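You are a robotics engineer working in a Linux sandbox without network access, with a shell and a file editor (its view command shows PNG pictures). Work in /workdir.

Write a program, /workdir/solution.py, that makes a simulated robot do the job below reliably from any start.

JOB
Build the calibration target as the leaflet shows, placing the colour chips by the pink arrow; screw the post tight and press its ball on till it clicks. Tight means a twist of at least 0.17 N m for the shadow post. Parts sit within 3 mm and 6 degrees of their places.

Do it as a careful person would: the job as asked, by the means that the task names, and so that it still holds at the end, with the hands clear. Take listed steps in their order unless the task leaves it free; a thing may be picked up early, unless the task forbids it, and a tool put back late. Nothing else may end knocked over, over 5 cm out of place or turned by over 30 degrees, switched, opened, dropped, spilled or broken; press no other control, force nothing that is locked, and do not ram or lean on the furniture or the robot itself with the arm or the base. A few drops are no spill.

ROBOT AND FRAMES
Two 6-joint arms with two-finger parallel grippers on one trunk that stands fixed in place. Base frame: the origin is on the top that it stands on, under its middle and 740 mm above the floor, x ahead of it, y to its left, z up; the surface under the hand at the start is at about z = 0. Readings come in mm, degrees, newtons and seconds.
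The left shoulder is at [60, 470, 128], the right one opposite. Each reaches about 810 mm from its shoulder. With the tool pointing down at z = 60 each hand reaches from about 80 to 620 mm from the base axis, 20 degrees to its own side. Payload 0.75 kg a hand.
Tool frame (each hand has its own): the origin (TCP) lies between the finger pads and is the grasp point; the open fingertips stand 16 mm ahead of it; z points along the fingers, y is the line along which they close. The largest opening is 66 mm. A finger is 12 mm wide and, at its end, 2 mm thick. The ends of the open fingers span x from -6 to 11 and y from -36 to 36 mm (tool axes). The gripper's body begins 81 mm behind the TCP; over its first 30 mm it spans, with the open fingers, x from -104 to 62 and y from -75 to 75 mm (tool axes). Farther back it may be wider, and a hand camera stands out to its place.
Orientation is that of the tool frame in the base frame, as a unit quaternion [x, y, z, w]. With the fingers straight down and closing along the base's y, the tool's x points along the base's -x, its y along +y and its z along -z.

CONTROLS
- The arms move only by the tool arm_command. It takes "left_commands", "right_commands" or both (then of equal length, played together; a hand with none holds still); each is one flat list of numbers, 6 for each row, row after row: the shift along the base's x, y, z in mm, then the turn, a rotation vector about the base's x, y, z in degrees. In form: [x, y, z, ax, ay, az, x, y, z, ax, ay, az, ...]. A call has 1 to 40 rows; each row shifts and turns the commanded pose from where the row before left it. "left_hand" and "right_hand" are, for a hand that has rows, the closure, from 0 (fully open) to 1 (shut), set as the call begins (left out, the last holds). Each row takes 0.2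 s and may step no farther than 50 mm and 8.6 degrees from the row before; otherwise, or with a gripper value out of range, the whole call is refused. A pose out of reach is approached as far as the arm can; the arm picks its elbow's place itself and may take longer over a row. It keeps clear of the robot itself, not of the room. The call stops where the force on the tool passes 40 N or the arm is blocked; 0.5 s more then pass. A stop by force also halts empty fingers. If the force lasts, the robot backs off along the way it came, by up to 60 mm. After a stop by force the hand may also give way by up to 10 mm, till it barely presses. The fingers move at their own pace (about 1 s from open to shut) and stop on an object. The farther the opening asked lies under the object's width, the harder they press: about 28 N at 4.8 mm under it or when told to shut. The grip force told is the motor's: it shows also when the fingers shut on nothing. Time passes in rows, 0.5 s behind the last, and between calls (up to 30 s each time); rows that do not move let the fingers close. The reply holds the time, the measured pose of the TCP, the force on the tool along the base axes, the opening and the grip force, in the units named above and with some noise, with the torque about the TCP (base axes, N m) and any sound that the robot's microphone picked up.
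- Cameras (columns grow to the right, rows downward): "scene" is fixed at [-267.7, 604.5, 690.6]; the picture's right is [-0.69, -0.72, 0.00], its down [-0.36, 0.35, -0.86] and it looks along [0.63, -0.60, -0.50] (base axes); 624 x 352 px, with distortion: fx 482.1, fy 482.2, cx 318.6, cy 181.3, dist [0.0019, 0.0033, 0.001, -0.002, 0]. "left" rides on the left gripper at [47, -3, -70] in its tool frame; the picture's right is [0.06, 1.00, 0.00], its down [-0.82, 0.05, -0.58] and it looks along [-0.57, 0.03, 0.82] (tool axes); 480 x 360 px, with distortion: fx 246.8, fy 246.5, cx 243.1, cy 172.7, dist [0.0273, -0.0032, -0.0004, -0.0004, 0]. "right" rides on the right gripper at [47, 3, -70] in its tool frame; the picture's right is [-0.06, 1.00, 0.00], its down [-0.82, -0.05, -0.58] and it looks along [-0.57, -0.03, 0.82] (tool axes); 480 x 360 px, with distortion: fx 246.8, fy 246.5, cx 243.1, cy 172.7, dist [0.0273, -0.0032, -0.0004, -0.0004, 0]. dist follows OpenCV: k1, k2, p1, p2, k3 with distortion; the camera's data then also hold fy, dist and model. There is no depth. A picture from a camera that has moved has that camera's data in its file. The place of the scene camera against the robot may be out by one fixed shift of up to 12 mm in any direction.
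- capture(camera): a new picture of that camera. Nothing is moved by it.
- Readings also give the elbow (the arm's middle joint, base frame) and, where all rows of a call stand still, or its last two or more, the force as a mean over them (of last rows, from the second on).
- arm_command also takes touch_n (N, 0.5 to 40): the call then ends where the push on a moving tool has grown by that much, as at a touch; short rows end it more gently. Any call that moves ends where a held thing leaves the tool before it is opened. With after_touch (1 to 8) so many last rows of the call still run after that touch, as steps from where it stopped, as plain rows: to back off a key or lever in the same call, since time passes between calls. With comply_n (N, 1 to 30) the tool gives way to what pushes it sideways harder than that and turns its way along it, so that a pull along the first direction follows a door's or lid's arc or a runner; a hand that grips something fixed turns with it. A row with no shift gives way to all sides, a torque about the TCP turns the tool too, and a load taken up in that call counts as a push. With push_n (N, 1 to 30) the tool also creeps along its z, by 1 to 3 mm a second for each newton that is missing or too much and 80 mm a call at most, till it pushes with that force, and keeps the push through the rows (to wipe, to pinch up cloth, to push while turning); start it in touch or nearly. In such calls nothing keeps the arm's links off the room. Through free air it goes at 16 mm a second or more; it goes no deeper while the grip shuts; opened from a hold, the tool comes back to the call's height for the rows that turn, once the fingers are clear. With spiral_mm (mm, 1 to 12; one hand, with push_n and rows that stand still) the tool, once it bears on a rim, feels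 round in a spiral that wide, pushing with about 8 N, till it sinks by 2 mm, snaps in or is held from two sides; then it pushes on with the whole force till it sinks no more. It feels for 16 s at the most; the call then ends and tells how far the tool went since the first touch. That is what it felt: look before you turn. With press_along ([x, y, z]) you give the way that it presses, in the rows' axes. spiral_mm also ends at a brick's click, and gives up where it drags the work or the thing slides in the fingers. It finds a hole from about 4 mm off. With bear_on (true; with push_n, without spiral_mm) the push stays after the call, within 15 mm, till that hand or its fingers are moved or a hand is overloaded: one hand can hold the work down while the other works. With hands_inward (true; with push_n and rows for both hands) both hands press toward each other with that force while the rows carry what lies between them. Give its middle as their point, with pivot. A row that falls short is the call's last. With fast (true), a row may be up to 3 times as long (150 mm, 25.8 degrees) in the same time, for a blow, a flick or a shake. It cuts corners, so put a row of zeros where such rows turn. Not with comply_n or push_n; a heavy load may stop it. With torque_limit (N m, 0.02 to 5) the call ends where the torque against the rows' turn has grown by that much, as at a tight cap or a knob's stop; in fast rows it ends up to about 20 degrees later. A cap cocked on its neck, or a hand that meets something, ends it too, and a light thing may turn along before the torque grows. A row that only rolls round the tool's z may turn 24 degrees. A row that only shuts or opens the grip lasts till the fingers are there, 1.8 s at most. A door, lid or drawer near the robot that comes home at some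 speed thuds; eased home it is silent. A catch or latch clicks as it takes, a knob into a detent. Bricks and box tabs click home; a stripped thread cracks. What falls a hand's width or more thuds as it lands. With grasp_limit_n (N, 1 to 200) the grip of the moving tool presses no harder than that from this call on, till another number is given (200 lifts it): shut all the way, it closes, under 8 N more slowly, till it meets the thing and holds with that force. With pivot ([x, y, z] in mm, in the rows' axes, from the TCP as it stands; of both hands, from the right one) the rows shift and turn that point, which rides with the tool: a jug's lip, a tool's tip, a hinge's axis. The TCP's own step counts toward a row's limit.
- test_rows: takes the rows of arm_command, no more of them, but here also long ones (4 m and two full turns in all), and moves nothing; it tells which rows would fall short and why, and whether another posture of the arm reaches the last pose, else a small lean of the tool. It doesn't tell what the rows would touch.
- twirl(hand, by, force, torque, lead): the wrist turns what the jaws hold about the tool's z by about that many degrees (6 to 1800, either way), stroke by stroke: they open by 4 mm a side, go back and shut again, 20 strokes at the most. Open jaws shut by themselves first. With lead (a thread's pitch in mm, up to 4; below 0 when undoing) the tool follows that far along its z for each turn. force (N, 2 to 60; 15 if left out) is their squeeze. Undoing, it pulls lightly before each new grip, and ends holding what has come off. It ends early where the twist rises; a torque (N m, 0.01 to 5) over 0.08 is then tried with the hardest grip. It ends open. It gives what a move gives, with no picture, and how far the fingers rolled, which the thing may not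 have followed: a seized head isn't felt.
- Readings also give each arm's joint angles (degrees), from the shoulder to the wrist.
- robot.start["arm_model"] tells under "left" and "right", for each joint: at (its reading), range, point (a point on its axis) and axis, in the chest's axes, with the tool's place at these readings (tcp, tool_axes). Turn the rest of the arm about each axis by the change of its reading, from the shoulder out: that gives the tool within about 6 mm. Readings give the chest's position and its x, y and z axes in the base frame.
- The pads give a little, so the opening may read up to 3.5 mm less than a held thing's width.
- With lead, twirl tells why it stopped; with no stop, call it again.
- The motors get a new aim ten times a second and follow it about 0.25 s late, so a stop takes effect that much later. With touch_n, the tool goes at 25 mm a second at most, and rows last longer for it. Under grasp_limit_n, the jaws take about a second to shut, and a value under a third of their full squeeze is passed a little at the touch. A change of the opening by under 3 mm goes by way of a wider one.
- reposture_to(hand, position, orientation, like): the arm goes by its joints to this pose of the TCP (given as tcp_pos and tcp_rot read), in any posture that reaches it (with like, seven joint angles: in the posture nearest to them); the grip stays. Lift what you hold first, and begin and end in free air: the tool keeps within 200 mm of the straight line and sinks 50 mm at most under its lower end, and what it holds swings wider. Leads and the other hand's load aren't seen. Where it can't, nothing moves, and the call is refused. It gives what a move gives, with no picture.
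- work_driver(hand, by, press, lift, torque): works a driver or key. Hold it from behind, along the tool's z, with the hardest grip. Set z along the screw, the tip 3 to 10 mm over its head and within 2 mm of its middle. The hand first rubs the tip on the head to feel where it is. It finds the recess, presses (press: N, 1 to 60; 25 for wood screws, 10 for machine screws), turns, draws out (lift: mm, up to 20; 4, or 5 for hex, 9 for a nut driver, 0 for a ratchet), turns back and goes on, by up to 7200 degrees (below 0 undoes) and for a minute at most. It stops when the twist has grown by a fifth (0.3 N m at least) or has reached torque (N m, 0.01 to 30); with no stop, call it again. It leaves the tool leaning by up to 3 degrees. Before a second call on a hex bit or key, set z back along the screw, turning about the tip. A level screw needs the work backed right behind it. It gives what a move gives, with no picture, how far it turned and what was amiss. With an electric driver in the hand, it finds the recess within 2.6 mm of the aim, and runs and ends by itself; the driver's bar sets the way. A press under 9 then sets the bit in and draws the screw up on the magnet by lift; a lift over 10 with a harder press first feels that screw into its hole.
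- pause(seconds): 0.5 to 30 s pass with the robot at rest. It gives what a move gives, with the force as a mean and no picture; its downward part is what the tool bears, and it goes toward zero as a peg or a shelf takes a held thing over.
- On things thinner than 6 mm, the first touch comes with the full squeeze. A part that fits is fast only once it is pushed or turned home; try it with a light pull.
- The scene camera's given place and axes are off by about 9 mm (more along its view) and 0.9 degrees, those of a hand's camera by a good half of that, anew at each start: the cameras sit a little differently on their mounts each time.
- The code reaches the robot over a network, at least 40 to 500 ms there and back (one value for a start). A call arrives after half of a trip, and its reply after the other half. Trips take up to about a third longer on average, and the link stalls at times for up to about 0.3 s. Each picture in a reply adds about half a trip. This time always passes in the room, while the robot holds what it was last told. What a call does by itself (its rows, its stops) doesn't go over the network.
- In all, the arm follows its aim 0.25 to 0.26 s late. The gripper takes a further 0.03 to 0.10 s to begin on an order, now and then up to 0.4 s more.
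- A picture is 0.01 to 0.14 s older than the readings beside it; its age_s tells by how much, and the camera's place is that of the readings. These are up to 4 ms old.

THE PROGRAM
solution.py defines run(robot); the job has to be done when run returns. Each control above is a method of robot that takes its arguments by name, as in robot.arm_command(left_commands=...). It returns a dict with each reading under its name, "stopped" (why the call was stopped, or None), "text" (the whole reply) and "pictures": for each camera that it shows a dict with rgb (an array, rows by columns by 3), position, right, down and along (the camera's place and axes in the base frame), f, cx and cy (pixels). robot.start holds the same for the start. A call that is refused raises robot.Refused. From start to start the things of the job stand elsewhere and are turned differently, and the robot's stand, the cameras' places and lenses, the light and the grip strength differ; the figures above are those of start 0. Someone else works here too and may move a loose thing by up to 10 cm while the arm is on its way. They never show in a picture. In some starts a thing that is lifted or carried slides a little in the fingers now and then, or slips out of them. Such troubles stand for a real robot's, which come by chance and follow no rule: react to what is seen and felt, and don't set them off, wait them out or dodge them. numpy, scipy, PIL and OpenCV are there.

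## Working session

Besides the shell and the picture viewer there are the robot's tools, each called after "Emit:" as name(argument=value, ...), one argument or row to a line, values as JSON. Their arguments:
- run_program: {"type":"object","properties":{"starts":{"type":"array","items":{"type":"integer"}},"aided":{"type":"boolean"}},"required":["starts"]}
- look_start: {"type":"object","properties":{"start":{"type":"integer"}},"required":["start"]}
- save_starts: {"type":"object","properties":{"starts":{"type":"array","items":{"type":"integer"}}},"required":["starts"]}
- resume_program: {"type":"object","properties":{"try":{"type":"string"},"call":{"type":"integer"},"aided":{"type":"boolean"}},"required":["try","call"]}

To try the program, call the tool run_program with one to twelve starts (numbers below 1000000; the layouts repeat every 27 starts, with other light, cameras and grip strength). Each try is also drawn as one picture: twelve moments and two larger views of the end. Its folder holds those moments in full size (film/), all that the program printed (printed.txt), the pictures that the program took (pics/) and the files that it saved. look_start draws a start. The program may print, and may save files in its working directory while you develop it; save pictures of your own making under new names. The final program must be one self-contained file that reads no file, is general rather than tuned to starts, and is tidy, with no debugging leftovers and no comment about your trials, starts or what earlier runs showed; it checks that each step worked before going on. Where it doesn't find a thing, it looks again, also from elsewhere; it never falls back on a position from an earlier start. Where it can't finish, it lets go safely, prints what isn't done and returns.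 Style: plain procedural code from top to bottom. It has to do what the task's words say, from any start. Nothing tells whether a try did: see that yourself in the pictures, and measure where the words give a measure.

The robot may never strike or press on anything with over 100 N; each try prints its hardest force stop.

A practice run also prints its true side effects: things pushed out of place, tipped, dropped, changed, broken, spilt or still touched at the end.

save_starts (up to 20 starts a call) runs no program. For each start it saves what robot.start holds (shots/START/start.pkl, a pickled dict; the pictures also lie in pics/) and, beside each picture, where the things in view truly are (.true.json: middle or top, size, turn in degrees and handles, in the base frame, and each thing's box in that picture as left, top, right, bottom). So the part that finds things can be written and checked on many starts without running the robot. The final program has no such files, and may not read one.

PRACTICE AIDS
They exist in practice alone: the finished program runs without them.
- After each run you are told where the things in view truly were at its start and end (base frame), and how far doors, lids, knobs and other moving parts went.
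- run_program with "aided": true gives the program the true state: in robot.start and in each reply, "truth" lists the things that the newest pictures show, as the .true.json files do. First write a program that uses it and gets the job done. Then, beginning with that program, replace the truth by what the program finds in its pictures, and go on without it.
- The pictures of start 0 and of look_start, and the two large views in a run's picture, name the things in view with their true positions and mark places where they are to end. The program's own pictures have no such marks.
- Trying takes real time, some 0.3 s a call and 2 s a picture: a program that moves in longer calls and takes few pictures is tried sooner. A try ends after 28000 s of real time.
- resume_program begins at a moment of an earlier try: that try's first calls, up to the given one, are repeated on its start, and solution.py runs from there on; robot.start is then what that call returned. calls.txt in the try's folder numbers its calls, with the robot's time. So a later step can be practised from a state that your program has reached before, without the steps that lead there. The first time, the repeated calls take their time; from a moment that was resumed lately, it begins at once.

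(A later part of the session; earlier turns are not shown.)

```bash
cd /workdir && cat src/20_vision.py src/30_plate.py && cat dev/exp1.py dev/rec.py dev/build.sh dev/u.py
```

```text
# ---------------------------------------------------------------- camera

FINGER_BACK = np.array([[8.45, 1.72, 16], [15.76, 17.22, -20]])
FINGER_FACE = np.array([[-1.12, -0.22, 16], [-21.4, 5.5, -40]])
FINGER_BLADE = np.array([[8.45, -0.3, 16], [8.45, 1.72, 16], [-1.12, -0.3, 16], [19.8, 25.8, -40], [19.8, 5.5, -40],
                         [-21.4, 5.5, -40], [-21.4, 25.8, -40], [-32, 8.5, -70], [-32, 38, -70], [22, 38, -55]])
FINGER_ROOT = np.array([[25, 13, -37], [25, 60, -37], [25, 60, -55], [25, 8, -55], [5, 8, -55], [5, 60, -55]])


def reported_camera(picture):
    axes = np.column_stack([picture["right"], picture["down"], picture["along"]])
    return pose(Rotation.from_matrix(axes).as_matrix(), picture["position"])


def project(view, points):
    """Pixels of points given in the base frame."""
    local = apply(inv(view["camera"]), points)
    depth = np.maximum(local[..., 2], 1.0)
    x, y = np.clip(local[..., 0] / depth, -2, 2), np.clip(local[..., 1] / depth, -2, 2)
    k1, k2, p1, p2, k3 = view["dist"]
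    r = x * x + y * y
    gain = 1 + r * (k1 + r * (k2 + r * k3))
    return np.stack([view["cx"] + view["f"] * (x * gain + 2 * p1 * x * y + p2 * (r + 2 * x * x)),
                     view["cy"] + view["fy"] * (y * gain + p1 * (r + 2 * y * y) + 2 * p2 * x * y)], -1)


def sight_lines(view, pixels):
    matrix = np.array([[view["f"], 0, view["cx"]], [0, view["fy"], view["cy"]], [0, 0, 1.0]])
    flat = cv2.undistortPoints(np.reshape(pixels, (-1, 1, 2)).astype(float), matrix, np.array(view["dist"], float))
    return unit(np.c_[flat[:, 0], np.ones(len(flat))]) @ view["camera"][:3, :3].T


def at_height(view, pixels, z):
    eye, lines = view["camera"][:3, 3], sight_lines(view, pixels)
    return eye + lines * ((z - eye[2]) / np.minimum(lines[:, 2], -0.02))[:, None]


def sample(image, pixels):
    flat = np.reshape(pixels, (-1, 2)).T[::-1]
    if image.ndim == 2:
        return map_coordinates(image, flat, order=1, mode="nearest").reshape(pixels.shape[:-1])
    return np.stack([sample(image[..., c], pixels) for c in range(image.shape[2])], -1)


def is_free(free, pixels):
    column, row = np.round(pixels[..., 0]).astype(int), np.round(pixels[..., 1]).astype(int)
    inside = (column >= 2) & (column < free.shape[1] - 2) & (row >= 2) & (row < free.shape[0] - 2)
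    return inside & (free[np.where(inside, row, 0), np.where(inside, column, 0)] > 0)


def without(view, bodies, margin=2):
    """The view with the outlines of some convex bodies marked as hidden."""
    free = view["free"].copy()
    for points in bodies:
        hull = cv2.convexHull(np.round(project(view, points)).astype(np.int32))
        cv2.fillConvexPoly(free, hull, 0)
        cv2.polylines(free, [hull], True, 0, 2 * margin + 1)
    return dict(view, free=free)


def on_both_fingers(points, gap):
    return [(points + [0, gap / 2, 0]) * [1, side, 1] for side in (1, -1)]


def locate_view(w, view):
    """Gives a view its camera pose and finger mask under the present calibration."""
    view["tool"] = true_tool(w, view["joints"])
    view["camera"] = view["tool"] @ w["mount"]
    view["free"] = np.ones(view["grey"].shape, np.uint8)
    fingers = on_both_fingers(FINGER_BLADE, view["gap"]) + on_both_fingers(FINGER_ROOT, view["gap"])
    view["free"] = without(view, [apply(view["tool"], points) for points in fingers])["free"]
    return view


def look(w):
    picture = w["robot"].capture(camera="right")["pictures"]["right"]
    tool = reported_camera(picture) @ inv(w["nominal_mount"])
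    w["joints"] = inverse(w["arm"], tool[None], w["joints"])[0][0]
    colour = cv2.GaussianBlur(np.asarray(picture["rgb"], np.float32), (0, 0), 0.7)
    view = {key: picture[key] for key in ("f", "fy", "cx", "cy", "dist")}
    view.update(colour=colour, grey=cv2.cvtColor(colour, cv2.COLOR_RGB2GRAY), joints=w["joints"], gap=w["gap"])
    return locate_view(w, view)


def from_above(view, image, z, area, cell):
    """The picture laid onto the level plane z over area (x0, x1, y0, y1), and where that is seen."""
    x, y = np.meshgrid(np.arange(area[0], area[1], cell), np.arange(area[2], area[3], cell), indexing="ij")
    points = np.stack([x, y, np.full(x.shape, float(z))], -1)
    pixels = project(view, points).astype(np.float32)
    flat = cv2.remap(image, pixels[..., 0], pixels[..., 1], cv2.INTER_LINEAR, borderMode=cv2.BORDER_REPLICATE)
    return flat, is_free(view["free"], pixels), points


# ---------------------------------------------------------------- fitting outlines to pictures
#
# An outline function takes the eye's place in a thing's own frame and gives rows of
# (point, direction along the edge, direction across it, sign). With sign 1 the picture gets
# brighter across the edge; with sign 0 any change of colour counts.

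def edge_rows(points, along, across, sign):
    points = np.asarray(points, float)
    return np.c_[points, np.broadcast_to(along, points.shape), np.broadcast_to(across, points.shape),
                 np.full(len(points), float(sign))]


def measure_edges(view, place, outline, span):
    """Seeks each edge point across its edge: points, pixels found, normals and contrasts."""
    rows = outline(apply(inv(place), view["camera"][:3, 3]))
    pixels = project(view, apply(place, rows[:, :3]))
    free = is_free(view["free"], pixels)
    rows, pixels = rows[free], pixels[free]
    along = unit(project(view, apply(place, rows[:, :3] + 0.1 * rows[:, 3:6])) - pixels)
    across = project(view, apply(place, rows[:, :3] + 0.1 * rows[:, 6:9])) - pixels
    normals = np.c_[-along[:, 1], along[:, 0]]
    normals *= np.where((normals * across).sum(1) < 0, -1, 1)[:, None]
    steps = np.arange(-span - 1.5, span + 1.6, 0.5)
    line = pixels[:, None] + steps[:, None] * normals[:, None]
    profile = sum(sample(view["colour"], line + side * along[:, None]) for side in (-1, 0, 1)) / 3
    change = profile[:, 4:] - profile[:, :-4]
    slope = np.where(rows[:, 9:] > 0, change.mean(2), norm(change, axis=2) / np.sqrt(3))
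    steps = steps[2:-2]
    peak = (slope[:, 1:-1] >= slope[:, :-2]) & (slope[:, 1:-1] > slope[:, 2:]) & is_free(view["free"], line[:, 3:-3])
    merit = np.where(peak, slope[:, 1:-1], 0) * np.exp(-(steps[1:-1] / span) ** 2)
    best, index = merit.argmax(1) + 1, np.arange(len(rows))
    before, top, after = (slope[index, best + k] for k in (-1, 0, 1))
    offset = steps[best] + 0.25 * np.clip((before - after) / np.minimum(before - 2 * top + after, -1e-6), -1, 1)
    contrast = np.where(merit.max(1) > 0, top, 0) / (profile.mean((1, 2)) + 25)
    return rows[:, :3], pixels + offset[:, None] * normals, normals, contrast


def fit_outline(views, guess, outline, spread, spans=(5, 3, 2), start=None):
    """Fits a thing's pose to its edges in several views, held near the guess by spread.

    Spread is the expected error along and about the guess's own axes. Gives the pose, the share
    of its visible edge points that lie on an edge of the picture, and the number of those points.
    """
    six = np.zeros(6) if start is None else to_six(inv(guess) @ start)
    prior = 1 / np.asarray(spread, float) ** 2
    share, count = 0.0, 0
    for span in spans:
        found = [measure_edges(view, guess @ from_six(six), outline, span) for view in views]
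        contrast = np.concatenate([edges[3] for edges in found])
        if len(contrast) < 6:
            return guess, 0.0, 0

        def misses(values):
            place = guess @ from_six(values)
            return np.concatenate([((project(view, apply(place, points)) - pixels) * normals).sum(1)
                                   for view, (points, pixels, normals, _) in zip(views, found)])

        miss = misses(six)
        jacobian = np.column_stack([(misses(six + 0.01 * axis) - miss) / 0.01 for axis in np.eye(6)])
        trust, step, left = np.clip((contrast - 0.02) / 0.06, 0, 1), np.zeros(6), miss
        for width in (span, span / 2, span / 3, span / 4):
            weight = trust / (1 + (left / width) ** 2) ** 2 / (0.45 * span) ** 2
            step = -np.linalg.solve(jacobian.T @ (jacobian * weight[:, None]) + np.diag(prior),
                                    jacobian.T @ (weight * miss) + prior * six)
            left = miss + jacobian @ step
        six = six + step
        good = trust * np.exp(-(left / 1.0) ** 2)
        share, count = good.mean(), good.sum()
    return guess @ from_six(six), share, count


# ---------------------------------------------------------------- the plate and the calibration
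#
# The plate's frame has its origin at the foot of the stud and its x toward the pink arrow.

TABLE_AREA = (70, 560, -600, 150)
BOARD_TOP = 10.0
PLATE_THICKNESS = 16.0
POCKET_RADIUS = 60.0


def pocket(index):
    return yawed(30 + 60 * index) @ shift(POCKET_RADIUS, 0, 0)


POCKET_SIDES = [pocket(index) @ yawed(90 * side) for index in range(6) for side in range(4)]


def plate_outline(eye):
    rows = []
    for side in POCKET_SIDES:
        out, along, middle = side[:3, 0], side[:3, 1], side[:3, 3]
        for half, facing, length in ((14.6, 1, 11), (11.15, -1, 7)):
            z = 0.0 if ((eye - middle) @ out - half) * facing > 0 else 5.0
            points = middle + out * half + np.outer(np.linspace(-length, length, 6), along) + [0, 0, z]
            rows.append(edge_rows(points, along, out * facing, 1))
    for side in POCKET_SIDES[::4]:
        out, along = side[:3, 0], side[:3, 1]
        rows.append(edge_rows(out * 79.2 + np.outer([-38, -32, -26, -20, 20, 26, 32, 38], along), along, -out, 1))
    return np.vstack(rows)


def finger_outline(gap):
    rows = []
    for (a, b), outward in ((FINGER_BACK, [1, 1, 0]), (FINGER_FACE, [0, -1, 0])):
        for side, points in zip((1, -1), on_both_fingers(np.linspace(a, b, 18)[2:-2], gap)):
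            rows.append(edge_rows(points, unit(points[1] - points[0]), np.multiply(outward, [1, side, 1]), 1))
    return np.vstack(rows)


def mount_from_fingers(w, views):
    """The camera's pose in the tool frame, from the fingers that stand still in all the views."""
    colour = np.median([view["colour"] for view in views], axis=0).astype(np.float32)
    view = dict(views[0], colour=colour, camera=w["nominal_mount"], free=np.ones(colour.shape[:2], np.uint8))
    rows = finger_outline(views[0]["gap"])
    grid = np.mgrid[-18:19:1.5, -10:11:1.5, -18:19:1.5].reshape(3, -1).T
    brightness = np.log(colour.mean(2) + 5)
    inner, outer = (sample(brightness, project(view, grid[:, None] + rows[::2, :3] + side * rows[::2, 6:9]))
                    for side in (-1, 1))
    start = shift(*grid[np.minimum(outer - inner, 0.8).sum(1).argmax()])
    about_lens = shift(*w["nominal_mount"][:3, 3])
    centred = rows - np.r_[about_lens[:3, 3], np.zeros(7)]
    place, share, _ = fit_outline([view], about_lens, lambda eye: centred, [8, 8, 8, 0.6, 0.6, 0.6],
                                  (6, 4, 3, 2, 2), start @ about_lens)
    return about_lens @ inv(place) @ w["nominal_mount"] if share > 0.5 else w["nominal_mount"]


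def plate_candidates(view):
    """Likely places of the plate in one view, by the pattern of its six dark frames."""
    cell = 2.0
    flat, seen, points = from_above(view, np.log(view["grey"] + 8), BOARD_TOP + PLATE_THICKNESS + 3,
                                    np.add(TABLE_AREA, (-100, 100, -100, 100)), cell)
    dark = np.clip(cv2.GaussianBlur(flat, (0, 0), 4) - cv2.GaussianBlur(flat, (0, 0), 1), -0.3, 0.3) * seen
    options = []
    for angle in range(0, 60, 5):
        pattern = np.zeros((101, 101), np.float32)
        for index in range(6):
            corners = apply(yawed(angle) @ pocket(index), [[13, 13, 0], [-13, 13, 0], [-13, -13, 0], [13, -13, 0]])
            cv2.polylines(pattern, [np.round((corners[:, 1::-1] / cell + 50) * 16).astype(np.int32)], True, 1, 2, shift=4)
        pattern = cv2.GaussianBlur(pattern, (0, 0), 1) - cv2.GaussianBlur(pattern, (0, 0), 4)
        score = cv2.filter2D(dark.astype(np.float32), -1, pattern)
        at = np.unravel_index(score.argmax(), score.shape)
        options.append((score[at], yawed(angle, [*points[at][:2], BOARD_TOP + PLATE_THICKNESS])))
    return [place for _, place in sorted(options, key=lambda option: -option[0])[:2]]


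def plate_in_view(view, guess=None):
    """The plate's pose as this view sees it (up to its six-fold symmetry) and the fit's support."""
    best = (None, 0.0)
    for start in ([] if guess is None else [guess]) + [None]:
        for place in [start] if start is not None else plate_candidates(view):
            place, share, count = fit_outline([view], place, plate_outline, [15, 15, 20, 5, 5, 5], (6, 4, 3, 2, 2))
            if share > 0.6 and count > max(best[1], 90):
                best = (place, count)
        if best[0] is not None:
            break
    return best


def nearest_sixth(place, reference):
    angle = to_six(inv(place) @ reference)[5]
    return place @ yawed(60 * np.round(angle / 60))


def turn_to_arrow(views, place):
    """The plate's pose with its x toward the pink arrow, or None if no arrow shows."""
    pinkness = np.zeros(6)
    for view in views:
        for k in range(6):
            pixels = project(view, apply(place @ yawed(60 * k), [[x, y, 1] for x in (68, 71, 74) for y in (-2, 0, 2)]))
            if is_free(view["free"], pixels).all():
                red, green, blue = np.median(sample(view["colour"], pixels), axis=0)
                pinkness[k] += (red - green) / (red + 10) > 0.25 and blue > 0.95 * green
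    return place @ yawed(60 * pinkness.argmax()) if pinkness.max() > 0 else None


def aimed_at(w, point, distance, yaw, pitch=0.0, roll=0.0, off_axis=22.0):
    """The tool pose whose camera sees the point from that far, that far off the tool's z."""
    axes = hand_down(yaw, pitch, roll)
    line = axes @ [-np.sin(np.radians(off_axis)), 0, np.cos(np.radians(off_axis))]
    return pose(axes, np.asarray(point) - line * distance - axes @ w["mount"][:3, 3])


def solve_calibration(w, sightings):
    """Finds the joints' offsets and the camera's mount from sightings (joints, plate in camera)."""
    joints = np.array([q for q, _ in sightings])
    seen = np.array([plate for _, plate in sightings])
    mount = w["finger_mount"]
    first = forward(w["arm"], joints[0] + w["offsets"]) @ mount @ seen[0]
    spread = np.r_[1, 0.6, 0.6, 3, 3, 3, 0.4, 0.3, 0.6, 0.3, 0.3, 0.5, np.full(6, 100)]

    def misses(values):
        places = inv(first @ from_six(values[12:])) @ forward(w["arm"], joints + values[:6]) @ from_six(values[6:12]) @ mount @ seen
        return np.r_[places[:, :3, 3].ravel() / 0.25, turn_vector(places[:, :3, :3]).ravel() / 0.12, values / spread]

    values = least_squares(misses, np.r_[w["offsets"], np.zeros(12)], loss="soft_l1").x
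    w["offsets"], w["mount"], w["level"] = values[:6], from_six(values[6:12]) @ mount, np.eye(4)
    plate = first @ from_six(values[12:])
    if tilt_of(plate) < 2 and abs(plate[2, 3] - BOARD_TOP - PLATE_THICKNESS) < 7:
        heading = np.degrees(np.arctan2(plate[1, 0], plate[0, 0]))
        w["level"] = yawed(heading, [plate[0, 3], plate[1, 3], BOARD_TOP + PLATE_THICKNESS]) @ inv(plate)
    w["plate"] = w["level"] @ plate


def calibrate(w):
    """Looks at the plate from many sides and calibrates the arm and its camera on it."""
    middle = w["plate"][:3, 3]
    outward = middle[:2] - w["arm"]["points"][0, :2]
    bearing = np.degrees(np.arctan2(outward[1], outward[0]))
    sightings, views = [], []
    for yaw, pitch, roll, distance in ((-100, 0, 0, 215), (-100, -12, 15, 250), (-40, 20, 0, 215), (0, -12, 0, 250),
                                       (0, 0, -18, 220), (40, 18, 12, 230), (100, 0, 0, 215), (130, -14, 0, 230)):
        target = aimed_at(w, middle, distance, bearing + yaw, pitch, roll)
        if reach(w, target[None])[1][0] < 3 or target[0, 3] > 470:
            continue
        follow(w, sweep(w, w["joints"], reach(w, target[None])[0][0]), MAX_GAP)
        view = look(w)
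        place, _ = plate_in_view(view, w["plate"])
        if place is not None:
            place = nearest_sixth(place, w["plate"])
            if len(sightings) > 2 and norm(place[:3, 3] - w["plate"][:3, 3]) > 15:
                sightings, views = [], []
            sightings.append((view["joints"], inv(view["camera"]) @ place))
            views.append(view)
            solve_calibration(w, sightings)
            middle = w["plate"][:3, 3]
    plate = turn_to_arrow([locate_view(w, view) for view in views], w["plate"]) if len(sightings) >= 4 else None
    if plate is not None:
        w["plate"] = plate
    return plate is not None


def survey_poses():
    return [pose(hand_down(yaw, pitch), position) for position, yaw, pitch in (
        ((350, -440, 270), 0, -8), ((350, -230, 270), 0, -8), ((345, -80, 235), 20, 5),
        ((200, -40, 260), 10, 0), ((170, -230, 270), 0, -5), ((330, -330, 260), -130, 0))]


def survey(w):
    views = []
    for target in survey_poses():
        travel(w, target, MAX_GAP)
        views.append(look(w))
    return views


def find_plate(w, views):
    place, _ = max((plate_in_view(view) for view in views), key=lambda found: found[1])
    if place is not None:
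        w["plate"] = place
    return place is not None


def new_world(robot):
    start = robot.start
    mount = inv(read_pose(start, "right")) @ reported_camera(start["pictures"]["right"])
    w = {"robot": robot, "arm": read_arm(start, "right"), "offsets": np.zeros(6), "level": np.eye(4),
         "slack": np.zeros(6), "nominal_mount": mount, "mount": mount, "parts": {}, "placed": [], "held": None}
    take_reading(w, start)
    return w

def run(robot):
    w=new_world(robot)
    truth={t['name']:t for t in robot.start['truth']}
    park_left_arm(w)
    views=survey(w)
    w['finger_mount']=w['mount']=mount_from_fingers(w,views)
    print('mount',to_six(w['mount']))
    print('plate',find_plate(w,[locate_view(w,v) for v in views]),to_six(w['plate']))
    print('cal',calibrate(w),'off',w['offsets'],'mount',to_six(w['mount']),'level',to_six(w['level']),'plate',to_six(w['plate']),truth['target plate'])
    print('calls',len(robot.log))
    for name,t in truth.items():
        if not any(k in name for k in ('ring','chip','post')): continue
        c=np.array(t['centre']); out=c[:2]-[60,-470]; b=np.degrees(np.arctan2(out[1],out[0])); r=norm(out)
        sets=[(b,0,0,190),(b+70,0,0,160),(b-60,0,0,170)] if 230<r<540 else [(b,22,0,190),(b,28,15,170)] if r>=540 else [(b+150,5,0,190),(b+100,0,0,170)]
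        n=0
        for yaw,pitch,roll,d in sets:
            T=aimed_at(w,c,d+(50 if name=='shadow post' else 0),yaw,pitch,roll,27)
            if reach(w,T[None])[1][0]<2 or n==2: continue
            if T[0,3]>470 and abs(yaw)<60 and pitch<10: continue
            travel(w,T); e=to_six(inv(T)@true_tool(w)); n+=1
            if name.startswith(('red','blue','black')):
                s=[e]
                for k in range(2): glide(w,T); s.append(to_six(inv(T)@true_tool(w)))
                print(name,[ (round(norm(x[:3]),1),round(norm(x[3:]),1)) for x in s])
            look(w); robot.log[-1][2]['note']=name


# ---- development recorder
import pickle as _pk, time as _tm, traceback as _tb
np.set_printoptions(precision=2,suppress=True,linewidth=200)
class _Rec:
    def __init__(s,r):
        s._r=r; s.start=r.start; s.Refused=r.Refused; s.log=[('start',{},r.start)]; s.notes=[]
    def __getattr__(s,n):
        f=getattr(s._r,n)
        def g(**kw):
            out=f(**kw); s.log.append((n,kw,out))
            if out.get('stopped'): print('   [stopped]',len(s.log)-1,n,out['stopped'])
            for line in out.get('text','').split('\n'):
                if 'sound' in line or 'heard' in line: print('   [sound]',len(s.log)-1,line)
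            return out
        return g
_run=run
def run(robot):
    r=_Rec(robot); t=_tm.process_time()
    try: _run(r)
    except Exception: print(_tb.format_exc()[-1500:])
    finally:
        if not hasattr(robot,'replay'): _pk.dump(r.log,open('log.pkl','wb'))
        print('cpu',round(_tm.process_time()-t,1),'calls',len(r.log)-1)
#!/bin/bash
# build.sh main.py : development build
cd /workdir; cat src/[0-8]*.py $1 dev/rec.py > solution.py; python3 -m py_compile solution.py && wc -l solution.py
import numpy as np,cv2,pickle,json,glob,os
from PIL import Image
def grid(ims,out,cols=2,s=1.0,labels=None):
    ims=[cv2.resize(np.ascontiguousarray(a),None,fx=s,fy=s,interpolation=cv2.INTER_CUBIC if s>1 else cv2.INTER_AREA) for a in ims]
    ims=[np.dstack([a]*3) if a.ndim==2 else a for a in ims]
    h=max(a.shape[0] for a in ims); w=max(a.shape[1] for a in ims)
    rows=(len(ims)+cols-1)//cols
    M=np.zeros((h*rows,w*cols,3),np.uint8)
    for i,a in enumerate(ims):
        a=a.copy()
        if labels is not None: cv2.putText(a,str(labels[i]),(3,14),0,0.45,(255,255,0))
        M[(i//cols)*h:(i//cols)*h+a.shape[0],(i%cols)*w:(i%cols)*w+a.shape[1]]=a
    Image.fromarray(M).save(out)
```

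```bash
cd /workdir && cat dev/tab.py && python3 dev/tab.py | head -120; cat runs/006_start13/printed.txt | head -40; cat runs/006_start18/printed.txt | head -40
```

```text
import json,glob,pickle,numpy as np
names=['target kit board','target plate','black target ring','grey target ring','white target ring','shadow post','post ball']+[c+' colour chip' for c in 'red orange yellow green blue purple'.split()]+['laundry basket']
alln=set()
for s in range(30):
    T={}
    for f in glob.glob(f'shots/{s}/pics/*.true.json'):
        for t in json.load(open(f))['things']: T[t['name']]=t; alln.add(t['name'])
    row=[]
    for n in names:
        if n in T:
            t=T[n]; c=t['centre']; row.append(f"{n.split()[0][:3] if n[:6]!='target' else n.split()[1][:3]}({c[0]:.0f},{c[1]:.0f},{c[2]:.0f}"+(f" y{t['yaw']:.0f}" if n[:6]=='target' else '')+(f" T{t['tilt']}" if t['tilt'] else '')+")")
        else: row.append(n[:3]+'-')
    print(s,' '.join(row))
print(alln)
for s in range(30):
    d=pickle.load(open(f'shots/{s}/start.pkl','rb'))
    print(s,d['left_tcp_pos'],d['right_tcp_pos'],d['right_tcp_rot'],d['arm_model']['right']['point'][1], np.round(d['pictures']['scene']['position']), d['pictures']['right']['f'],d['pictures']['right']['cx'],d['pictures']['right']['cy'])
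0 kit(360,-232,8 y-90) pla(297,-223,30 y165) bla(504,-250,17) gre(508,-447,17) whi(331,-518,15 T18) sha(449,-279,42) pos(411,-497,20) red(497,12,19) ora(360,12,19) yel(288,87,9) gre(506,-52,19) blu(311,-35,19) pur(230,-29,19) lau(490,288,38)
1 kit(360,-232,8 y-90) pla(371,-252,30 y164) bla(235,-533,7) gre(152,-186,7) whi(456,-446,17) sha(211,-353,42) pos(196,-451,10) red(382,-3,19) ora(296,76,9) yel(254,88,9) gre(443,-40,19) blu(330,-31,19) pur(193,-17,11 T90) lau(490,288,38)
2 kit(360,-232,8 y-90) pla(272,-187,30 y68) bla(478,-358,17) gre(338,-524,13 T18) whi(254,-490,17) sha(340,-385,42) pos(318,-341,20) red(339,37,19) ora(311,83,9) yel(191,44,9) gre(428,-100,19) blu(247,-28,19) pur(166,-28,9) lau(490,288,38)
3 kit(360,-232,8 y-90) pla(360,-187,30 y-90) bla(326,-439,17) gre(460,-518,14 T23) whi(256,-370,17) sha(418,-423,42) pos(285,-486,20) red(430,13,19) ora(385,2,19) yel(267,45,19) gre(467,-33,19) blu(299,-45,19) pur(195,-66,9) lau(490,288,38)
4 kit(360,-232,8 y-90) pla(392,-188,30 y-159) bla(328,-519,13 T34) gre(195,-366,12 T17) whi(408,-399,17) sha(501,-495,42) pos(474,-362,20) red(402,39,19) ora(336,-7,19) yel(232,-21,19) gre(430,-47,19) blu(386,-52,19) pur(243,-102,19) lau(490,288,38)
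5 kit(360,-232,8 y-90) pla(360,-187,30 y-90) bla(204,-228,13 T36) gre(107,-327,7) whi(471,-383,17) sha(386,-335,42) pos(186,-122,10) red(411,36,19) ora(329,5,19) yel(243,45,19) gre(430,-47,19) blu(350,-47,19) pur(216,-32,19) lau(490,287,38)
6 kit(360,-232,8 y-90) pla(360,-187,30 y-90) bla(341,-404,17) gre(483,-353,17) whi(395,-497,17) sha(406,-331,42) pos(178,-136,10) red(366,1,19) ora(322,18,19) yel(229,69,9) gre(413,-39,19) blu(280,-33,19) pur(190,-88,11 T90) lau(490,288,38)
7 kit(360,-232,8 y-90) pla(360,-187,30 y-90) bla(491,-464,17) gre(163,-372,7) whi(272,-381,17) sha(333,-540,32) pos(184,-425,10) red(481,-21,19) ora(347,29,19) yel(297,100,9) gre(401,-40,19) blu(350,-47,19) pur(270,-47,19) lau(490,287,38)
8 kit(360,-232,8 y-90) pla(384,-262,30 y157) bla(204,-200,14 T40) gre(142,-298,7) whi(497,-443,17) sha(304,-511,42) pos(240,-486,20) red(430,13,19) ora(336,35,19) yel(299,106,9) gre(471,-21,19) blu(337,-77,19) pur(242,-41,19) lau(490,287,38)
9 kit(357,-247,8 y-90) pla(357,-202,30 y-90) bla(248,-472,17) gre(298,-381,17) whi(468,-420,17) sha(211,-390,42) pos(173,-145,10) red(482,28,19) ora(305,112,9) yel(241,73,9) gre(460,-48,19) blu(374,5,19) pur(199,-42,15 T34) lau(490,288,38)
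10 kit(360,-232,8 y-90) pla(360,-187,30 y-90) bla(305,-446,17) gre(478,-467,17) whi(216,-457,17) sha(281,-493,42) pos(444,-398,20) red(436,42,19) ora(302,58,14 T30) yel(232,24,19) gre(426,-26,19) blu(248,-38,19) pur(176,-61,9) lau(490,288,38)
11 kit(354,-235,8 y-92) pla(355,-190,30 y-92) bla(486,-411,17) gre(188,-186,12 T16) whi(368,-500,17) sha(373,-380,42) pos(226,-392,20) red(492,10,19) ora(310,23,19) yel(247,66,9) gre(395,-36,19) blu(350,-49,19) pur(222,-13,19) lau(490,288,38)
12 kit(360,-232,8 y-90) pla(297,-222,30 y71) bla(497,-342,17) gre(402,-402,17) whi(297,-525,13 T14) sha(222,-456,42) pos(412,-544,10 T146) red(396,43,19) ora(312,95,9) yel(208,64,9) gre(490,-4,19) blu(350,-47,19) pur(273,-3,19) lau(490,287,38)
13 kit(360,-232,8 y-90) pla(394,-194,30 y136) bla(135,-171,7) gre(203,-247,14 T22) whi(452,-413,17) sha(493,-488,42) pos(254,-458,20) red(488,-25,19) ora(355,-7,19) yel(257,110,9) gre(430,-47,19) blu(350,-47,19) pur(270,-47,19) lau(490,288,38)
14 kit(356,-233,8 y-91) pla(180,-245,26 y24 T5) bla(460,-144,17) gre(486,-300,17) whi(399,-413,17) sha(372,-178,42) pos(412,-314,20) red(397,-27,19) ora(350,13,19) yel(308,1,19) gre(500,-104,19) blu(349,-47,19) pur(279,-83,19) lau(490,287,38)
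15 kit(360,-232,8 y-90) pla(360,-187,30 y-90) bla(498,-453,17) gre(205,-162,15 T24) whi(322,-401,17) sha(245,-448,42) pos(392,-499,20) red(505,15,19) ora(389,-29,19) yel(309,4,19) gre(430,-47,19) blu(350,-47,19) pur(270,-47,19) lau(490,288,38)
16 kit(360,-232,8 y-90) pla(360,-187,30 y-90) bla(434,-523,12 T25) gre(497,-367,17) whi(137,-326,7) sha(234,-483,42) pos(182,-79,10) red(443,-3,19) ora(277,67,9) yel(249,21,19) gre(430,-47,19) blu(350,-47,19) pur(212,-127,19) lau(490,287,38)
17 kit(360,-232,8 y-90) pla(360,-187,30 y-90) bla(327,-540,7) gre(281,-354,17) whi(189,-312,12 T12) sha(352,-398,42) pos(280,-442,20) red(426,33,19) ora(350,13,19) yel(226,68,11 T90) gre(430,-47,19) blu(375,-35,19) pur(335,-27,19) lau(490,287,38)
18 kit(355,-233,8 y-90) pla(355,-188,30 y-90) bla(199,-292,14 T39) gre(305,-507,17) whi(272,-347,17) sha(486,-384,42) pos(455,-508,20) red(425,34,19) ora(347,36,19) yel(230,73,11 T90) gre(426,-49,19) blu(237,-44,19) pur(168,-5,9) lau(490,287,38)
19 kit(360,-232,8 y-90) pla(360,-187,30 y-90) bla(303,-536,7) gre(356,-464,17) whi(480,-447,17) sha(194,-236,32) pos(179,-394,10) red(410,32,19) ora(350,13,19) yel(231,83,9) gre(490,-7,19) blu(377,-32,19) pur(307,-40,19) lau(490,288,38)
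20 kit(360,-232,8 y-90) pla(309,-217,30 y-88) bla(322,-402,17) gre(245,-469,17) whi(402,-495,17) sha(461,-328,42) pos(469,-430,20) red(430,13,19) ora(350,13,19) yel(308,36,19) gre(388,-3,19) blu(350,-47,19) pur(178,-13,9) lau(490,287,38)
21 kit(350,-243,8 y-90) pla(214,-204,30 y24) bla(474,-490,17) gre(439,-174,17) whi(211,-375,17) sha(232,-464,42) pos(363,-540,10) red(421,2,19) ora(314,84,9) yel(242,100,9) gre(398,-53,19) blu(302,-63,19) pur(184,-35,11 T90) lau(490,287,38)
22 kit(360,-232,8 y-90) pla(209,-203,28 y-132 T6) bla(202,-447,13 T32) gre(369,-393,17) whi(475,-434,17) sha(416,-532,32) pos(213,-352,20) red(447,18,19) ora(385,39,19) yel(265,85,9) gre(438,-99,19) blu(358,-24,19) pur(187,-36,11 T90) lau(490,287,38)
23 kit(360,-232,8 y-90) pla(360,-187,30 y-90) bla(503,-124,17) gre(207,-351,16 T28) whi(379,-466,17) sha(271,-342,42) pos(323,-405,20) red(356,33,19) ora(307,12,19) yel(190,50,9) gre(411,-31,19) blu(334,-37,19) pur(216,-75,19) lau(490,288,38)
24 kit(360,-232,8 y-90) pla(360,-187,30 y-90) bla(292,-494,17) gre(392,-518,14 T23) whi(263,-386,17) sha(493,-463,42) pos(484,-333,20) red(486,15,19) ora(408,11,19) yel(273,60,14 T28) gre(430,-47,19) blu(323,-43,19) pur(217,-71,19) lau(490,287,38)
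25 kit(360,-232,8 y-90) pla(360,-187,30 y-90) bla(469,-351,17) gre(174,-297,7) whi(397,-370,17) sha(254,-502,42) pos(217,-399,20) red(403,22,19) ora(312,-4,19) yel(294,45,19) gre(457,-31,19) blu(350,-47,19) pur(191,-46,9) lau(490,288,38)
26 kit(360,-232,8 y-90) pla(360,-187,30 y-90) bla(214,-277,17) gre(249,-506,17) whi(507,-479,17) sha(196,-345,32) pos(396,-501,20) red(433,-31,19) ora(360,26,19) yel(294,62,13 T35) gre(507,-75,19) blu(350,-47,19) pur(270,-47,19) lau(490,288,38)
27 kit(360,-232,8 y-90) pla(297,-223,30 y165) bla(504,-250,17) gre(508,-447,17) whi(331,-518,15 T18) sha(449,-279,42) pos(411,-497,20) red(497,12,19) ora(360,12,19) yel(288,87,9) gre(506,-52,19) blu(311,-35,19) pur(230,-29,19) lau(490,288,38)
28 kit(360,-232,8 y-90) pla(371,-252,30 y164) bla(235,-533,7) gre(152,-186,7) whi(456,-446,17) sha(211,-353,42) pos(196,-451,10) red(382,-3,19) ora(296,76,9) yel(254,88,9) gre(443,-40,19) blu(330,-31,19) pur(193,-17,11 T90) lau(490,287,38)
29 kit(360,-232,8 y-90) pla(272,-187,30 y68) bla(478,-358,17) gre(338,-524,13 T18) whi(254,-490,17) sha(340,-385,42) pos(318,-341,20) red(339,37,19) ora(311,83,9) yel(191,44,9) gre(428,-100,19) blu(247,-28,19) pur(166,-28,9) lau(490,288,38)
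{'black target ring', 'red colour chip', 'yellow colour chip', 'orange colour chip', 'laundry basket', 'leaflet', 'blue colour chip', 'purple colour chip', 'grey target ring', 'target plate', 'green colour chip', 'shadow post', 'post ball', 'orange t-shirt', 'blue t-shirt', 'target kit board', 'white target ring'}
0 [396.2, 468.5, 296.1] [264.9, -392.3, 303.8] [0.0, 1.0, -0.004, -0.008] [60.0, -470.0, 0.0] [-268.  604.  691.] 246.8 243.1 172.7
1 [395.7, 471.7, 264.0] [257.1, -382.6, 271.6] [-0.001, 1.0, -0.003, -0.008] [60.0, -470.0, 0.0] [-250.  496.  820.] 246.8 243.1 172.7
2 [394.1, 470.1, 202.4] [341.6, -422.5, 322.1] [0.0, 1.0, -0.003, -0.008] [60.0, -470.0, 0.0] [-218.  398.  948.] 246.8 243.1 172.7
3 [396.2, 471.2, 270.5] [329.1, -343.9, 276.9] [-0.003, 1.0, -0.004, -0.008] [60.0, -470.0, 0.0] [-181.  551.  900.] 246.8 243.1 172.7
4 [394.5, 469.7, 201.9] [276.8, -378.7, 348.7] [0.0, 1.0, -0.003, -0.007] [60.0, -470.0, 0.0] [-162.  601.  816.] 246.8 243.1 172.7
5 [287.2, 17.9, 220.8] [395.9, -407.2, 281.6] [0.001, 1.0, -0.003, -0.01] [60.0, -470.0, 0.0] [-226.  428. 1062.] 246.8 243.1 172.7
6 [394.6, 468.9, 202.0] [267.2, -363.8, 348.8] [0.0, 1.0, -0.003, -0.007] [60.0, -470.0, 0.0] [-278.  521.  815.] 246.8 243.1 172.7
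7 [395.0, 468.7, 202.2] [288.3, -303.6, 343.1] [-0.002, 1.0, -0.005, -0.007] [60.0, -470.0, 0.0] [-129.  781. 1120.] 246.8 243.1 172.7
8 [287.9, 0.2, 223.8] [320.4, -372.5, 249.1] [-0.001, 1.0, -0.004, -0.008] [60.0, -470.0, 0.0] [  -26. -1202.   771.] 246.8 243.1 172.7
9 [394.3, 471.0, 202.1] [322.8, -331.9, 317.2] [-0.001, 1.0, -0.004, -0.008] [60.0, -470.0, 0.0] [-133.  546.  894.] 246.8 243.1 172.7
10 [394.5, 471.7, 202.2] [283.9, -389.7, 337.1] [-0.001, 1.0, -0.004, -0.007] [60.0, -470.0, 0.0] [-142.  466.  990.] 246.8 243.1 172.7
11 [395.9, 469.8, 275.7] [273.1, -417.5, 283.4] [0.0, 1.0, -0.002, -0.009] [60.0, -470.0, 0.0] [-60. 518. 930.] 246.8 243.1 172.7
12 [396.0, 469.8, 256.4] [323.5, -393.5, 263.7] [0.0, 1.0, -0.003, -0.009] [60.0, -470.0, 0.0] [-215.  455.  920.] 246.8 243.1 172.7
13 [287.3, 5.0, 221.9] [336.8, -294.1, 225.5] [-0.003, 1.0, -0.005, -0.008] [60.0, -470.0, 0.0] [ 104. -902.  601.] 246.8 243.1 172.7
14 [395.6, 470.2, 249.5] [287.8, -432.9, 256.9] [-0.001, 1.0, -0.001, -0.007] [60.0, -470.0, 0.0] [-85. 592. 886.] 246.8 243.1 172.7
15 [287.5, 9.2, 221.0] [262.4, -375.7, 287.2] [-0.001, 1.0, -0.003, -0.009] [60.0, -470.0, 0.0] [-144. -646.  756.] 246.8 243.1 172.7
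16 [396.0, 468.4, 265.0] [292.5, -441.9, 271.6] [0.0, 1.0, -0.002, -0.007] [60.0, -470.0, 0.0] [-242.  629.  801.] 246.8 243.1 172.7
17 [394.4, 469.5, 202.1] [281.0, -310.8, 351.6] [-0.001, 1.0, -0.005, -0.007] [60.0, -470.0, 0.0] [-170.  612.  794.] 246.8 243.1 172.7
18 [287.4, 6.6, 220.6] [297.4, -294.7, 311.6] [-0.002, 1.0, -0.005, -0.008] [60.0, -470.0, 0.0] [-46. 313. 782.] 246.8 243.1 172.7
19 [394.3, 469.1, 202.0] [317.4, -409.6, 331.6] [0.0, 1.0, -0.002, -0.008] [60.0, -470.0, 0.0] [-36. 503. 934.] 246.8 243.1 172.7
20 [394.7, 469.4, 202.4] [285.0, -306.8, 340.6] [-0.001, 1.0, -0.005, -0.006] [60.0, -470.0, 0.0] [-104.  536.  936.] 246.8 243.1 172.7
21 [394.8, 470.0, 202.2] [289.0, -302.9, 342.1] [-0.002, 1.0, -0.005, -0.008] [60.0, -470.0, 0.0] [-83. 501. 944.] 246.8 243.1 172.7
22 [395.6, 471.0, 247.3] [325.4, -401.6, 254.5] [-0.001, 1.0, -0.003, -0.009] [60.0, -470.0, 0.0] [-50. 585. 894.] 246.8 243.1 172.7
23 [395.6, 471.4, 260.9] [319.6, -365.0, 266.9] [-0.002, 1.0, -0.003, -0.008] [60.0, -470.0, 0.0] [-201.  622.  768.] 246.8 243.1 172.7
24 [394.5, 471.7, 202.4] [306.5, -458.2, 313.0] [-0.001, 1.0, 0.0, -0.007] [60.0, -470.0, 0.0] [-212.  533.  849.] 246.8 243.1 172.7
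25 [394.8, 469.2, 202.1] [340.0, -455.6, 337.1] [0.0, 1.0, -0.002, -0.008] [60.0, -470.0, 0.0] [-249.  593.  714.] 246.8 243.1 172.7
26 [288.1, -3.7, 221.1] [303.6, -288.2, 295.9] [-0.002, 1.0, -0.005, -0.007] [60.0, -470.0, 0.0] [-233.  398. 1078.] 246.8 243.1 172.7
27 [396.0, 468.6, 289.6] [328.4, -472.5, 297.3] [-0.001, 1.0, 0.0, -0.009] [60.0, -470.0, 0.0] [-187.  420.  921.] 246.8 243.1 172.7
28 [287.9, -3.1, 222.8] [290.8, -436.3, 298.7] [-0.001, 1.0, -0.002, -0.008] [60.0, -470.0, 0.0] [-161.  297.  682.] 246.8 243.1 172.7
29 [288.4, -2.8, 222.1] [360.2, -418.6, 310.1] [-0.001, 1.0, -0.003, -0.01] [60.0, -470.0, 0.0] [-186.  366.  584.] 246.8 243.1 172.7
   [stopped] 10 arm_command stopped in row 6 (right hand): the force on the tool passed its limit at 40 N (the readings are from after the stop) (hand on the other arm); the commanded pose is now the measured one
mount [ 38.46   1.54 -67.65 -27.28 -28.74  90.81]
plate True [ 393.34 -191.26   27.65   -0.19   -0.47   16.07]
cal True off [ 0.   -0.09  0.21  0.14  0.21  0.5 ] mount [ 38.53   1.33 -67.68 -27.54 -28.7   90.87] level [-0.03  0.04  0.21  0.08  0.07  0.  ] plate [ 392.43 -193.93   26.      0.      0.     75.58] {'name': 'target plate', 'centre': [394.0, -194.0, 30.0], 'size': [180.0, 159.0, 40.0], 'yaw': 136.0, 'tilt': 0, 'foot_top_z': [10.0, 50.0]}
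calls 32
black target ring [(np.float64(6.4), np.float64(2.6)), (np.float64(2.8), np.float64(0.5)), (np.float64(1.2), np.float64(0.3))]
black target ring [(np.float64(1.8), np.float64(1.6)), (np.float64(0.8), np.float64(0.4)), (np.float64(0.8), np.float64(0.5))]
red colour chip [(np.float64(4.1), np.float64(1.6)), (np.float64(6.8), np.float64(0.7)), (np.float64(1.3), np.float64(0.7))]
red colour chip [(np.float64(4.4), np.float64(0.8)), (np.float64(1.8), np.float64(0.3)), (np.float64(1.0), np.float64(0.1))]
blue colour chip [(np.float64(1.5), np.float64(0.7)), (np.float64(2.4), np.float64(0.4)), (np.float64(1.7), np.float64(0.2))]
blue colour chip [(np.float64(76.5), np.float64(67.1)), (np.float64(12.8), np.float64(3.4)), (np.float64(2.7), np.float64(0.4))]
cpu 2.1 calls 87
   [stopped] 6 arm_command stopped in row 5 (left hand): the force on the tool passed its limit at 40 N (the readings are from after the stop); the commanded pose is now the measured one
mount [ 49.9    8.09 -71.3  -26.96 -28.46  90.36]
plate True [ 341.89 -177.35   30.16    3.42    1.14   30.65]
cal True off [ 0.   -0.26  0.14 -3.41 -0.28  1.33] mount [ 50.04   8.2  -71.67 -27.16 -28.38  90.45] level [-0.11 -0.19 -3.03 -0.39  0.22 -0.  ] plate [ 360.69 -195.7    26.      0.      0.   -151.26] {'name': 'target plate', 'centre': [355.0, -188.0, 30.0], 'size': [180.0, 159.0, 40.0], 'yaw': -90.0, 'tilt': 0, 'foot_top_z': [10.0, 50.0]}
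calls 32
black target ring [(np.float64(4.2), np.float64(0.9)), (np.float64(0.8), np.float64(0.1)), (np.float64(2.7), np.float64(0.3))]
black target ring [(np.float64(4.5), np.float64(1.0)), (np.float64(2.5), np.float64(0.3)), (np.float64(2.4), np.float64(0.3))]
red colour chip [(np.float64(8.0), np.float64(1.9)), (np.float64(6.2), np.float64(0.9)), (np.float64(1.1), np.float64(0.4))]
red colour chip [(np.float64(4.3), np.float64(0.5)), (np.float64(1.9), np.float64(0.7)), (np.float64(2.2), np.float64(0.5))]
blue colour chip [(np.float64(79.5), np.float64(13.7)), (np.float64(79.4), np.float64(13.7)), (np.float64(79.4), np.float64(13.7))]
blue colour chip [(np.float64(87.4), np.float64(75.6)), (np.float64(87.4), np.float64(75.6)), (np.float64(87.4), np.float64(75.6))]
cpu 2.1 calls 87
```

```bash
cd /workdir && python3 -c "
import pickle,numpy as np
np.set_printoptions(precision=2,suppress=True,linewidth=200)
for s in (13,18,5):
    L=pickle.load(open(f'runs/006_start{s}/log.pkl','rb'))
    print(s,L[0][2]['left_tcp_pos'],L[0][2]['left_tcp_rot'],L[0][2]['left_joint angles'],L[0][2]['right_tcp_pos'])
    print(np.array(L[1][1].get('left_commands')).reshape(-1,6))
    print(L[1][2]['text'])
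print(L[0][2]['arm_model'])
print(L[0][2]['truth'])
"

```

```text
Traceback (most recent call last):
  File "<string>", line 5, in <module>
    L=pickle.load(open(f'runs/006_start{s}/log.pkl','rb'))
                  ~~~~^^^^^^^^^^^^^^^^^^^^^^^^^^^^^^^^^^^
FileNotFoundError: [Errno 2] No such file or directory: 'runs/006_start13/log.pkl'
```

```bash
cd /workdir && ls -la runs/006_start*/ | head -80; cat runs/006_start13/calls.txt | head -20; df -h /workdir
```

```text
runs/006_start12/:
total 1320
drwxr-xr-x  4 agent agent    4096 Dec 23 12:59 .
drwxr-xr-x 14 agent agent    4096 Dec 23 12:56 ..
-rw-r--r--  1 agent agent    1701 Jan  1  1970 calls.txt
drwxr-xr-x  2 agent agent    4096 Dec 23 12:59 film
-rw-r--r--  1 agent agent 1291210 Jan  1  1970 film.png
drwxr-xr-x  2 agent agent    4096 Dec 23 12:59 pics
-rw-r--r--  1 agent agent    1234 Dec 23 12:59 printed.txt
-rw-r--r--  1 agent agent   31571 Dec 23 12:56 solution.py

runs/006_start13/:
total 1296
drwxr-xr-x  4 agent agent    4096 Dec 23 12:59 .
drwxr-xr-x 14 agent agent    4096 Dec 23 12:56 ..
-rw-r--r--  1 agent agent    1766 Jan  1  1970 calls.txt
drwxr-xr-x  2 agent agent    4096 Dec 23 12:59 film
-rw-r--r--  1 agent agent 1267315 Jan  1  1970 film.png
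drwxr-xr-x  2 agent agent    4096 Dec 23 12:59 pics
-rw-r--r--  1 agent agent    1451 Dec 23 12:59 printed.txt
-rw-r--r--  1 agent agent   31571 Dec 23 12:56 solution.py

runs/006_start14/:
total 1300
drwxr-xr-x  4 agent agent    4096 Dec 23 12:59 .
drwxr-xr-x 14 agent agent    4096 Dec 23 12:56 ..
-rw-r--r--  1 agent agent    1711 Jan  1  1970 calls.txt
drwxr-xr-x  2 agent agent    4096 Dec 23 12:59 film
-rw-r--r--  1 agent agent 1270700 Jan  1  1970 film.png
drwxr-xr-x  2 agent agent    4096 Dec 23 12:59 pics
-rw-r--r--  1 agent agent    1216 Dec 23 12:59 printed.txt
-rw-r--r--  1 agent agent   31571 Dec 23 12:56 solution.py

runs/006_start18/:
total 1352
drwxr-xr-x  4 agent agent    4096 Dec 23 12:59 .
drwxr-xr-x 14 agent agent    4096 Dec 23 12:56 ..
-rw-r--r--  1 agent agent    1760 Jan  1  1970 calls.txt
drwxr-xr-x  2 agent agent    4096 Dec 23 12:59 film
-rw-r--r--  1 agent agent 1324766 Jan  1  1970 film.png
drwxr-xr-x  2 agent agent    4096 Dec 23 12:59 pics
-rw-r--r--  1 agent agent    1434 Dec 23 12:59 printed.txt
-rw-r--r--  1 agent agent   31571 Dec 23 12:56 solution.py

runs/006_start22/:
total 1236
drwxr-xr-x  4 agent agent    4096 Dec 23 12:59 .
drwxr-xr-x 14 agent agent    4096 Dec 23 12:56 ..
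-rw-r--r--  1 agent agent    1704 Jan  1  1970 calls.txt
drwxr-xr-x  2 agent agent    4096 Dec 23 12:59 film
-rw-r--r--  1 agent agent 1205912 Jan  1  1970 film.png
drwxr-xr-x  2 agent agent    4096 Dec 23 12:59 pics
-rw-r--r--  1 agent agent    1218 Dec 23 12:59 printed.txt
-rw-r--r--  1 agent agent   31571 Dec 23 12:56 solution.py

runs/006_start5/:
total 1240
drwxr-xr-x  4 agent agent    4096 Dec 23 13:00 .
drwxr-xr-x 14 agent agent    4096 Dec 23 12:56 ..
-rw-r--r--  1 agent agent    1746 Jan  1  1970 calls.txt
drwxr-xr-x  2 agent agent    4096 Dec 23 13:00 film
-rw-r--r--  1 agent agent 1211314 Jan  1  1970 film.png
drwxr-xr-x  2 agent agent    4096 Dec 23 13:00 pics
-rw-r--r--  1 agent agent    1235 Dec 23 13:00 printed.txt
-rw-r--r--  1 agent agent   31571 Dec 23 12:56 solution.py
1 0.8 s arm_command
2 2.4 s arm_command
3 2.6 s capture
4 4.7 s arm_command
5 4.8 s capture
6 6.5 s arm_command
7 6.6 s capture
8 7.9 s arm_command
9 8.1 s capture
10 9.8 s arm_command
11 11.1 s arm_command
12 12.7 s arm_command
13 12.8 s capture
14 17.1 s arm_command
15 17.2 s capture
16 20.7 s arm_command
17 20.8 s capture
18 22.3 s arm_command
19 22.4 s capture
20 25.4 s arm_command
Filesystem      Size  Used Avail Use% Mounted on
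/dev/vda        252G  1.7G   80G   2% /
```

```bash
cd /workdir && ls -la runs/005_start3 runs/004_start0; ls runs/006_start13/pics | head -20; ls runs/006_start13/pics | wc -l; cat runs/006_start13/pics/$(ls runs/006_start13/pics | grep json | sed -n 5p); ls runs/006_start13/film; cat runs/006_start5/printed.txt
```

```text
runs/004_start0:
total 6644
drwxr-xr-x  4 agent agent    4096 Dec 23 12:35 .
drwxr-xr-x 14 agent agent    4096 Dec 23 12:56 ..
-rw-r--r--  1 agent agent     555 Jan  1  1970 calls.txt
drwxr-xr-x  2 agent agent    4096 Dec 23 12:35 film
-rw-r--r--  1 agent agent 1020410 Jan  1  1970 film.png
-rw-r--r--  1 agent agent 5737759 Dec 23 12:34 log.pkl
drwxr-xr-x  2 agent agent    4096 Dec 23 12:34 pics
-rw-r--r--  1 agent agent   15666 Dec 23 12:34 printed.txt
-rw-r--r--  1 agent agent    1751 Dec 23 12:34 solution.py

runs/005_start3:
total 17564
drwxr-xr-x  4 agent agent     4096 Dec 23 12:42 .
drwxr-xr-x 14 agent agent     4096 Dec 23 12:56 ..
-rw-r--r--  1 agent agent     2902 Jan  1  1970 calls.txt
drwxr-xr-x  2 agent agent     4096 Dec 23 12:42 film
-rw-r--r--  1 agent agent  1152738 Jan  1  1970 film.png
-rw-r--r--  1 agent agent 16805838 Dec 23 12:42 log.pkl
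drwxr-xr-x  2 agent agent     4096 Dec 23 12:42 pics
-rw-r--r--  1 agent agent        0 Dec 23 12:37 printed.txt
-rw-r--r--  1 agent agent     2269 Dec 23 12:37 solution.py
000_left.json
000_left.png
000_right.json
000_right.png
000_scene.json
000_scene.png
003_right.json
003_right.png
005_right.json
005_right.png
008_right.json
008_right.png
010_right.json
010_right.png
015_right.json
015_right.png
017_right.json
017_right.png
020_right.json
020_right.png
78
{"position": [311.7, -226.0, 345.0], "right": [0.0587, 0.9981, -0.0186], "down": [0.8876, -0.0437, 0.4585], "along": [0.4568, -0.0434, -0.8885], "f": 246.8, "cx": 243.1, "cy": 172.7, "fy": 246.5, "dist": [0.0273, -0.0032, -0.0004, -0.0004, 0], "model": "radial", "age_s": 0.03}00_0s.png
01_13s.png
02_21s.png
03_36s.png
04_48s.png
05_54s.png
06_70s.png
07_76s.png
08_88s.png
09_100s.png
10_106s.png
11_113s.png
mount [ 47.66   6.43 -73.26 -26.85 -28.82  89.85]
plate True [ 357.38 -212.71   24.35   -3.      2.3    27.35]
cal True off [ 0.    0.18  0.13  1.9  -3.61 -3.38] mount [ 47.98   6.66 -74.16 -26.88 -28.76  89.8 ] level [ 0.11 -0.07 -1.38 -0.15 -0.25  0.  ] plate [ 367.89 -181.7    26.     -0.      0.   -149.36] {'name': 'target plate', 'centre': [360.0, -187.0, 30.0], 'size': [180.0, 159.0, 40.0], 'yaw': -90.0, 'tilt': 0, 'foot_top_z': [10.0, 50.0]}
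calls 30
black target ring [(np.float64(6.5), np.float64(2.0)), (np.float64(1.7), np.float64(0.3)), (np.float64(1.4), np.float64(0.4))]
black target ring [(np.float64(2.0), np.float64(1.6)), (np.float64(1.4), np.float64(0.2)), (np.float64(1.0), np.float64(0.3))]
red colour chip [(np.float64(6.2), np.float64(1.4)), (np.float64(5.7), np.float64(0.5)), (np.float64(3.1), np.float64(0.5))]
red colour chip [(np.float64(4.4), np.float64(0.8)), (np.float64(1.6), np.float64(0.4)), (np.float64(2.2), np.float64(0.5))]
blue colour chip [(np.float64(2.6), np.float64(0.5)), (np.float64(1.1), np.float64(0.1)), (np.float64(1.7), np.float64(0.4))]
blue colour chip [(np.float64(3.6), np.float64(1.9)), (np.float64(5.2), np.float64(0.4)), (np.float64(2.9), np.float64(0.4))]
cpu 2.0 calls 85
```

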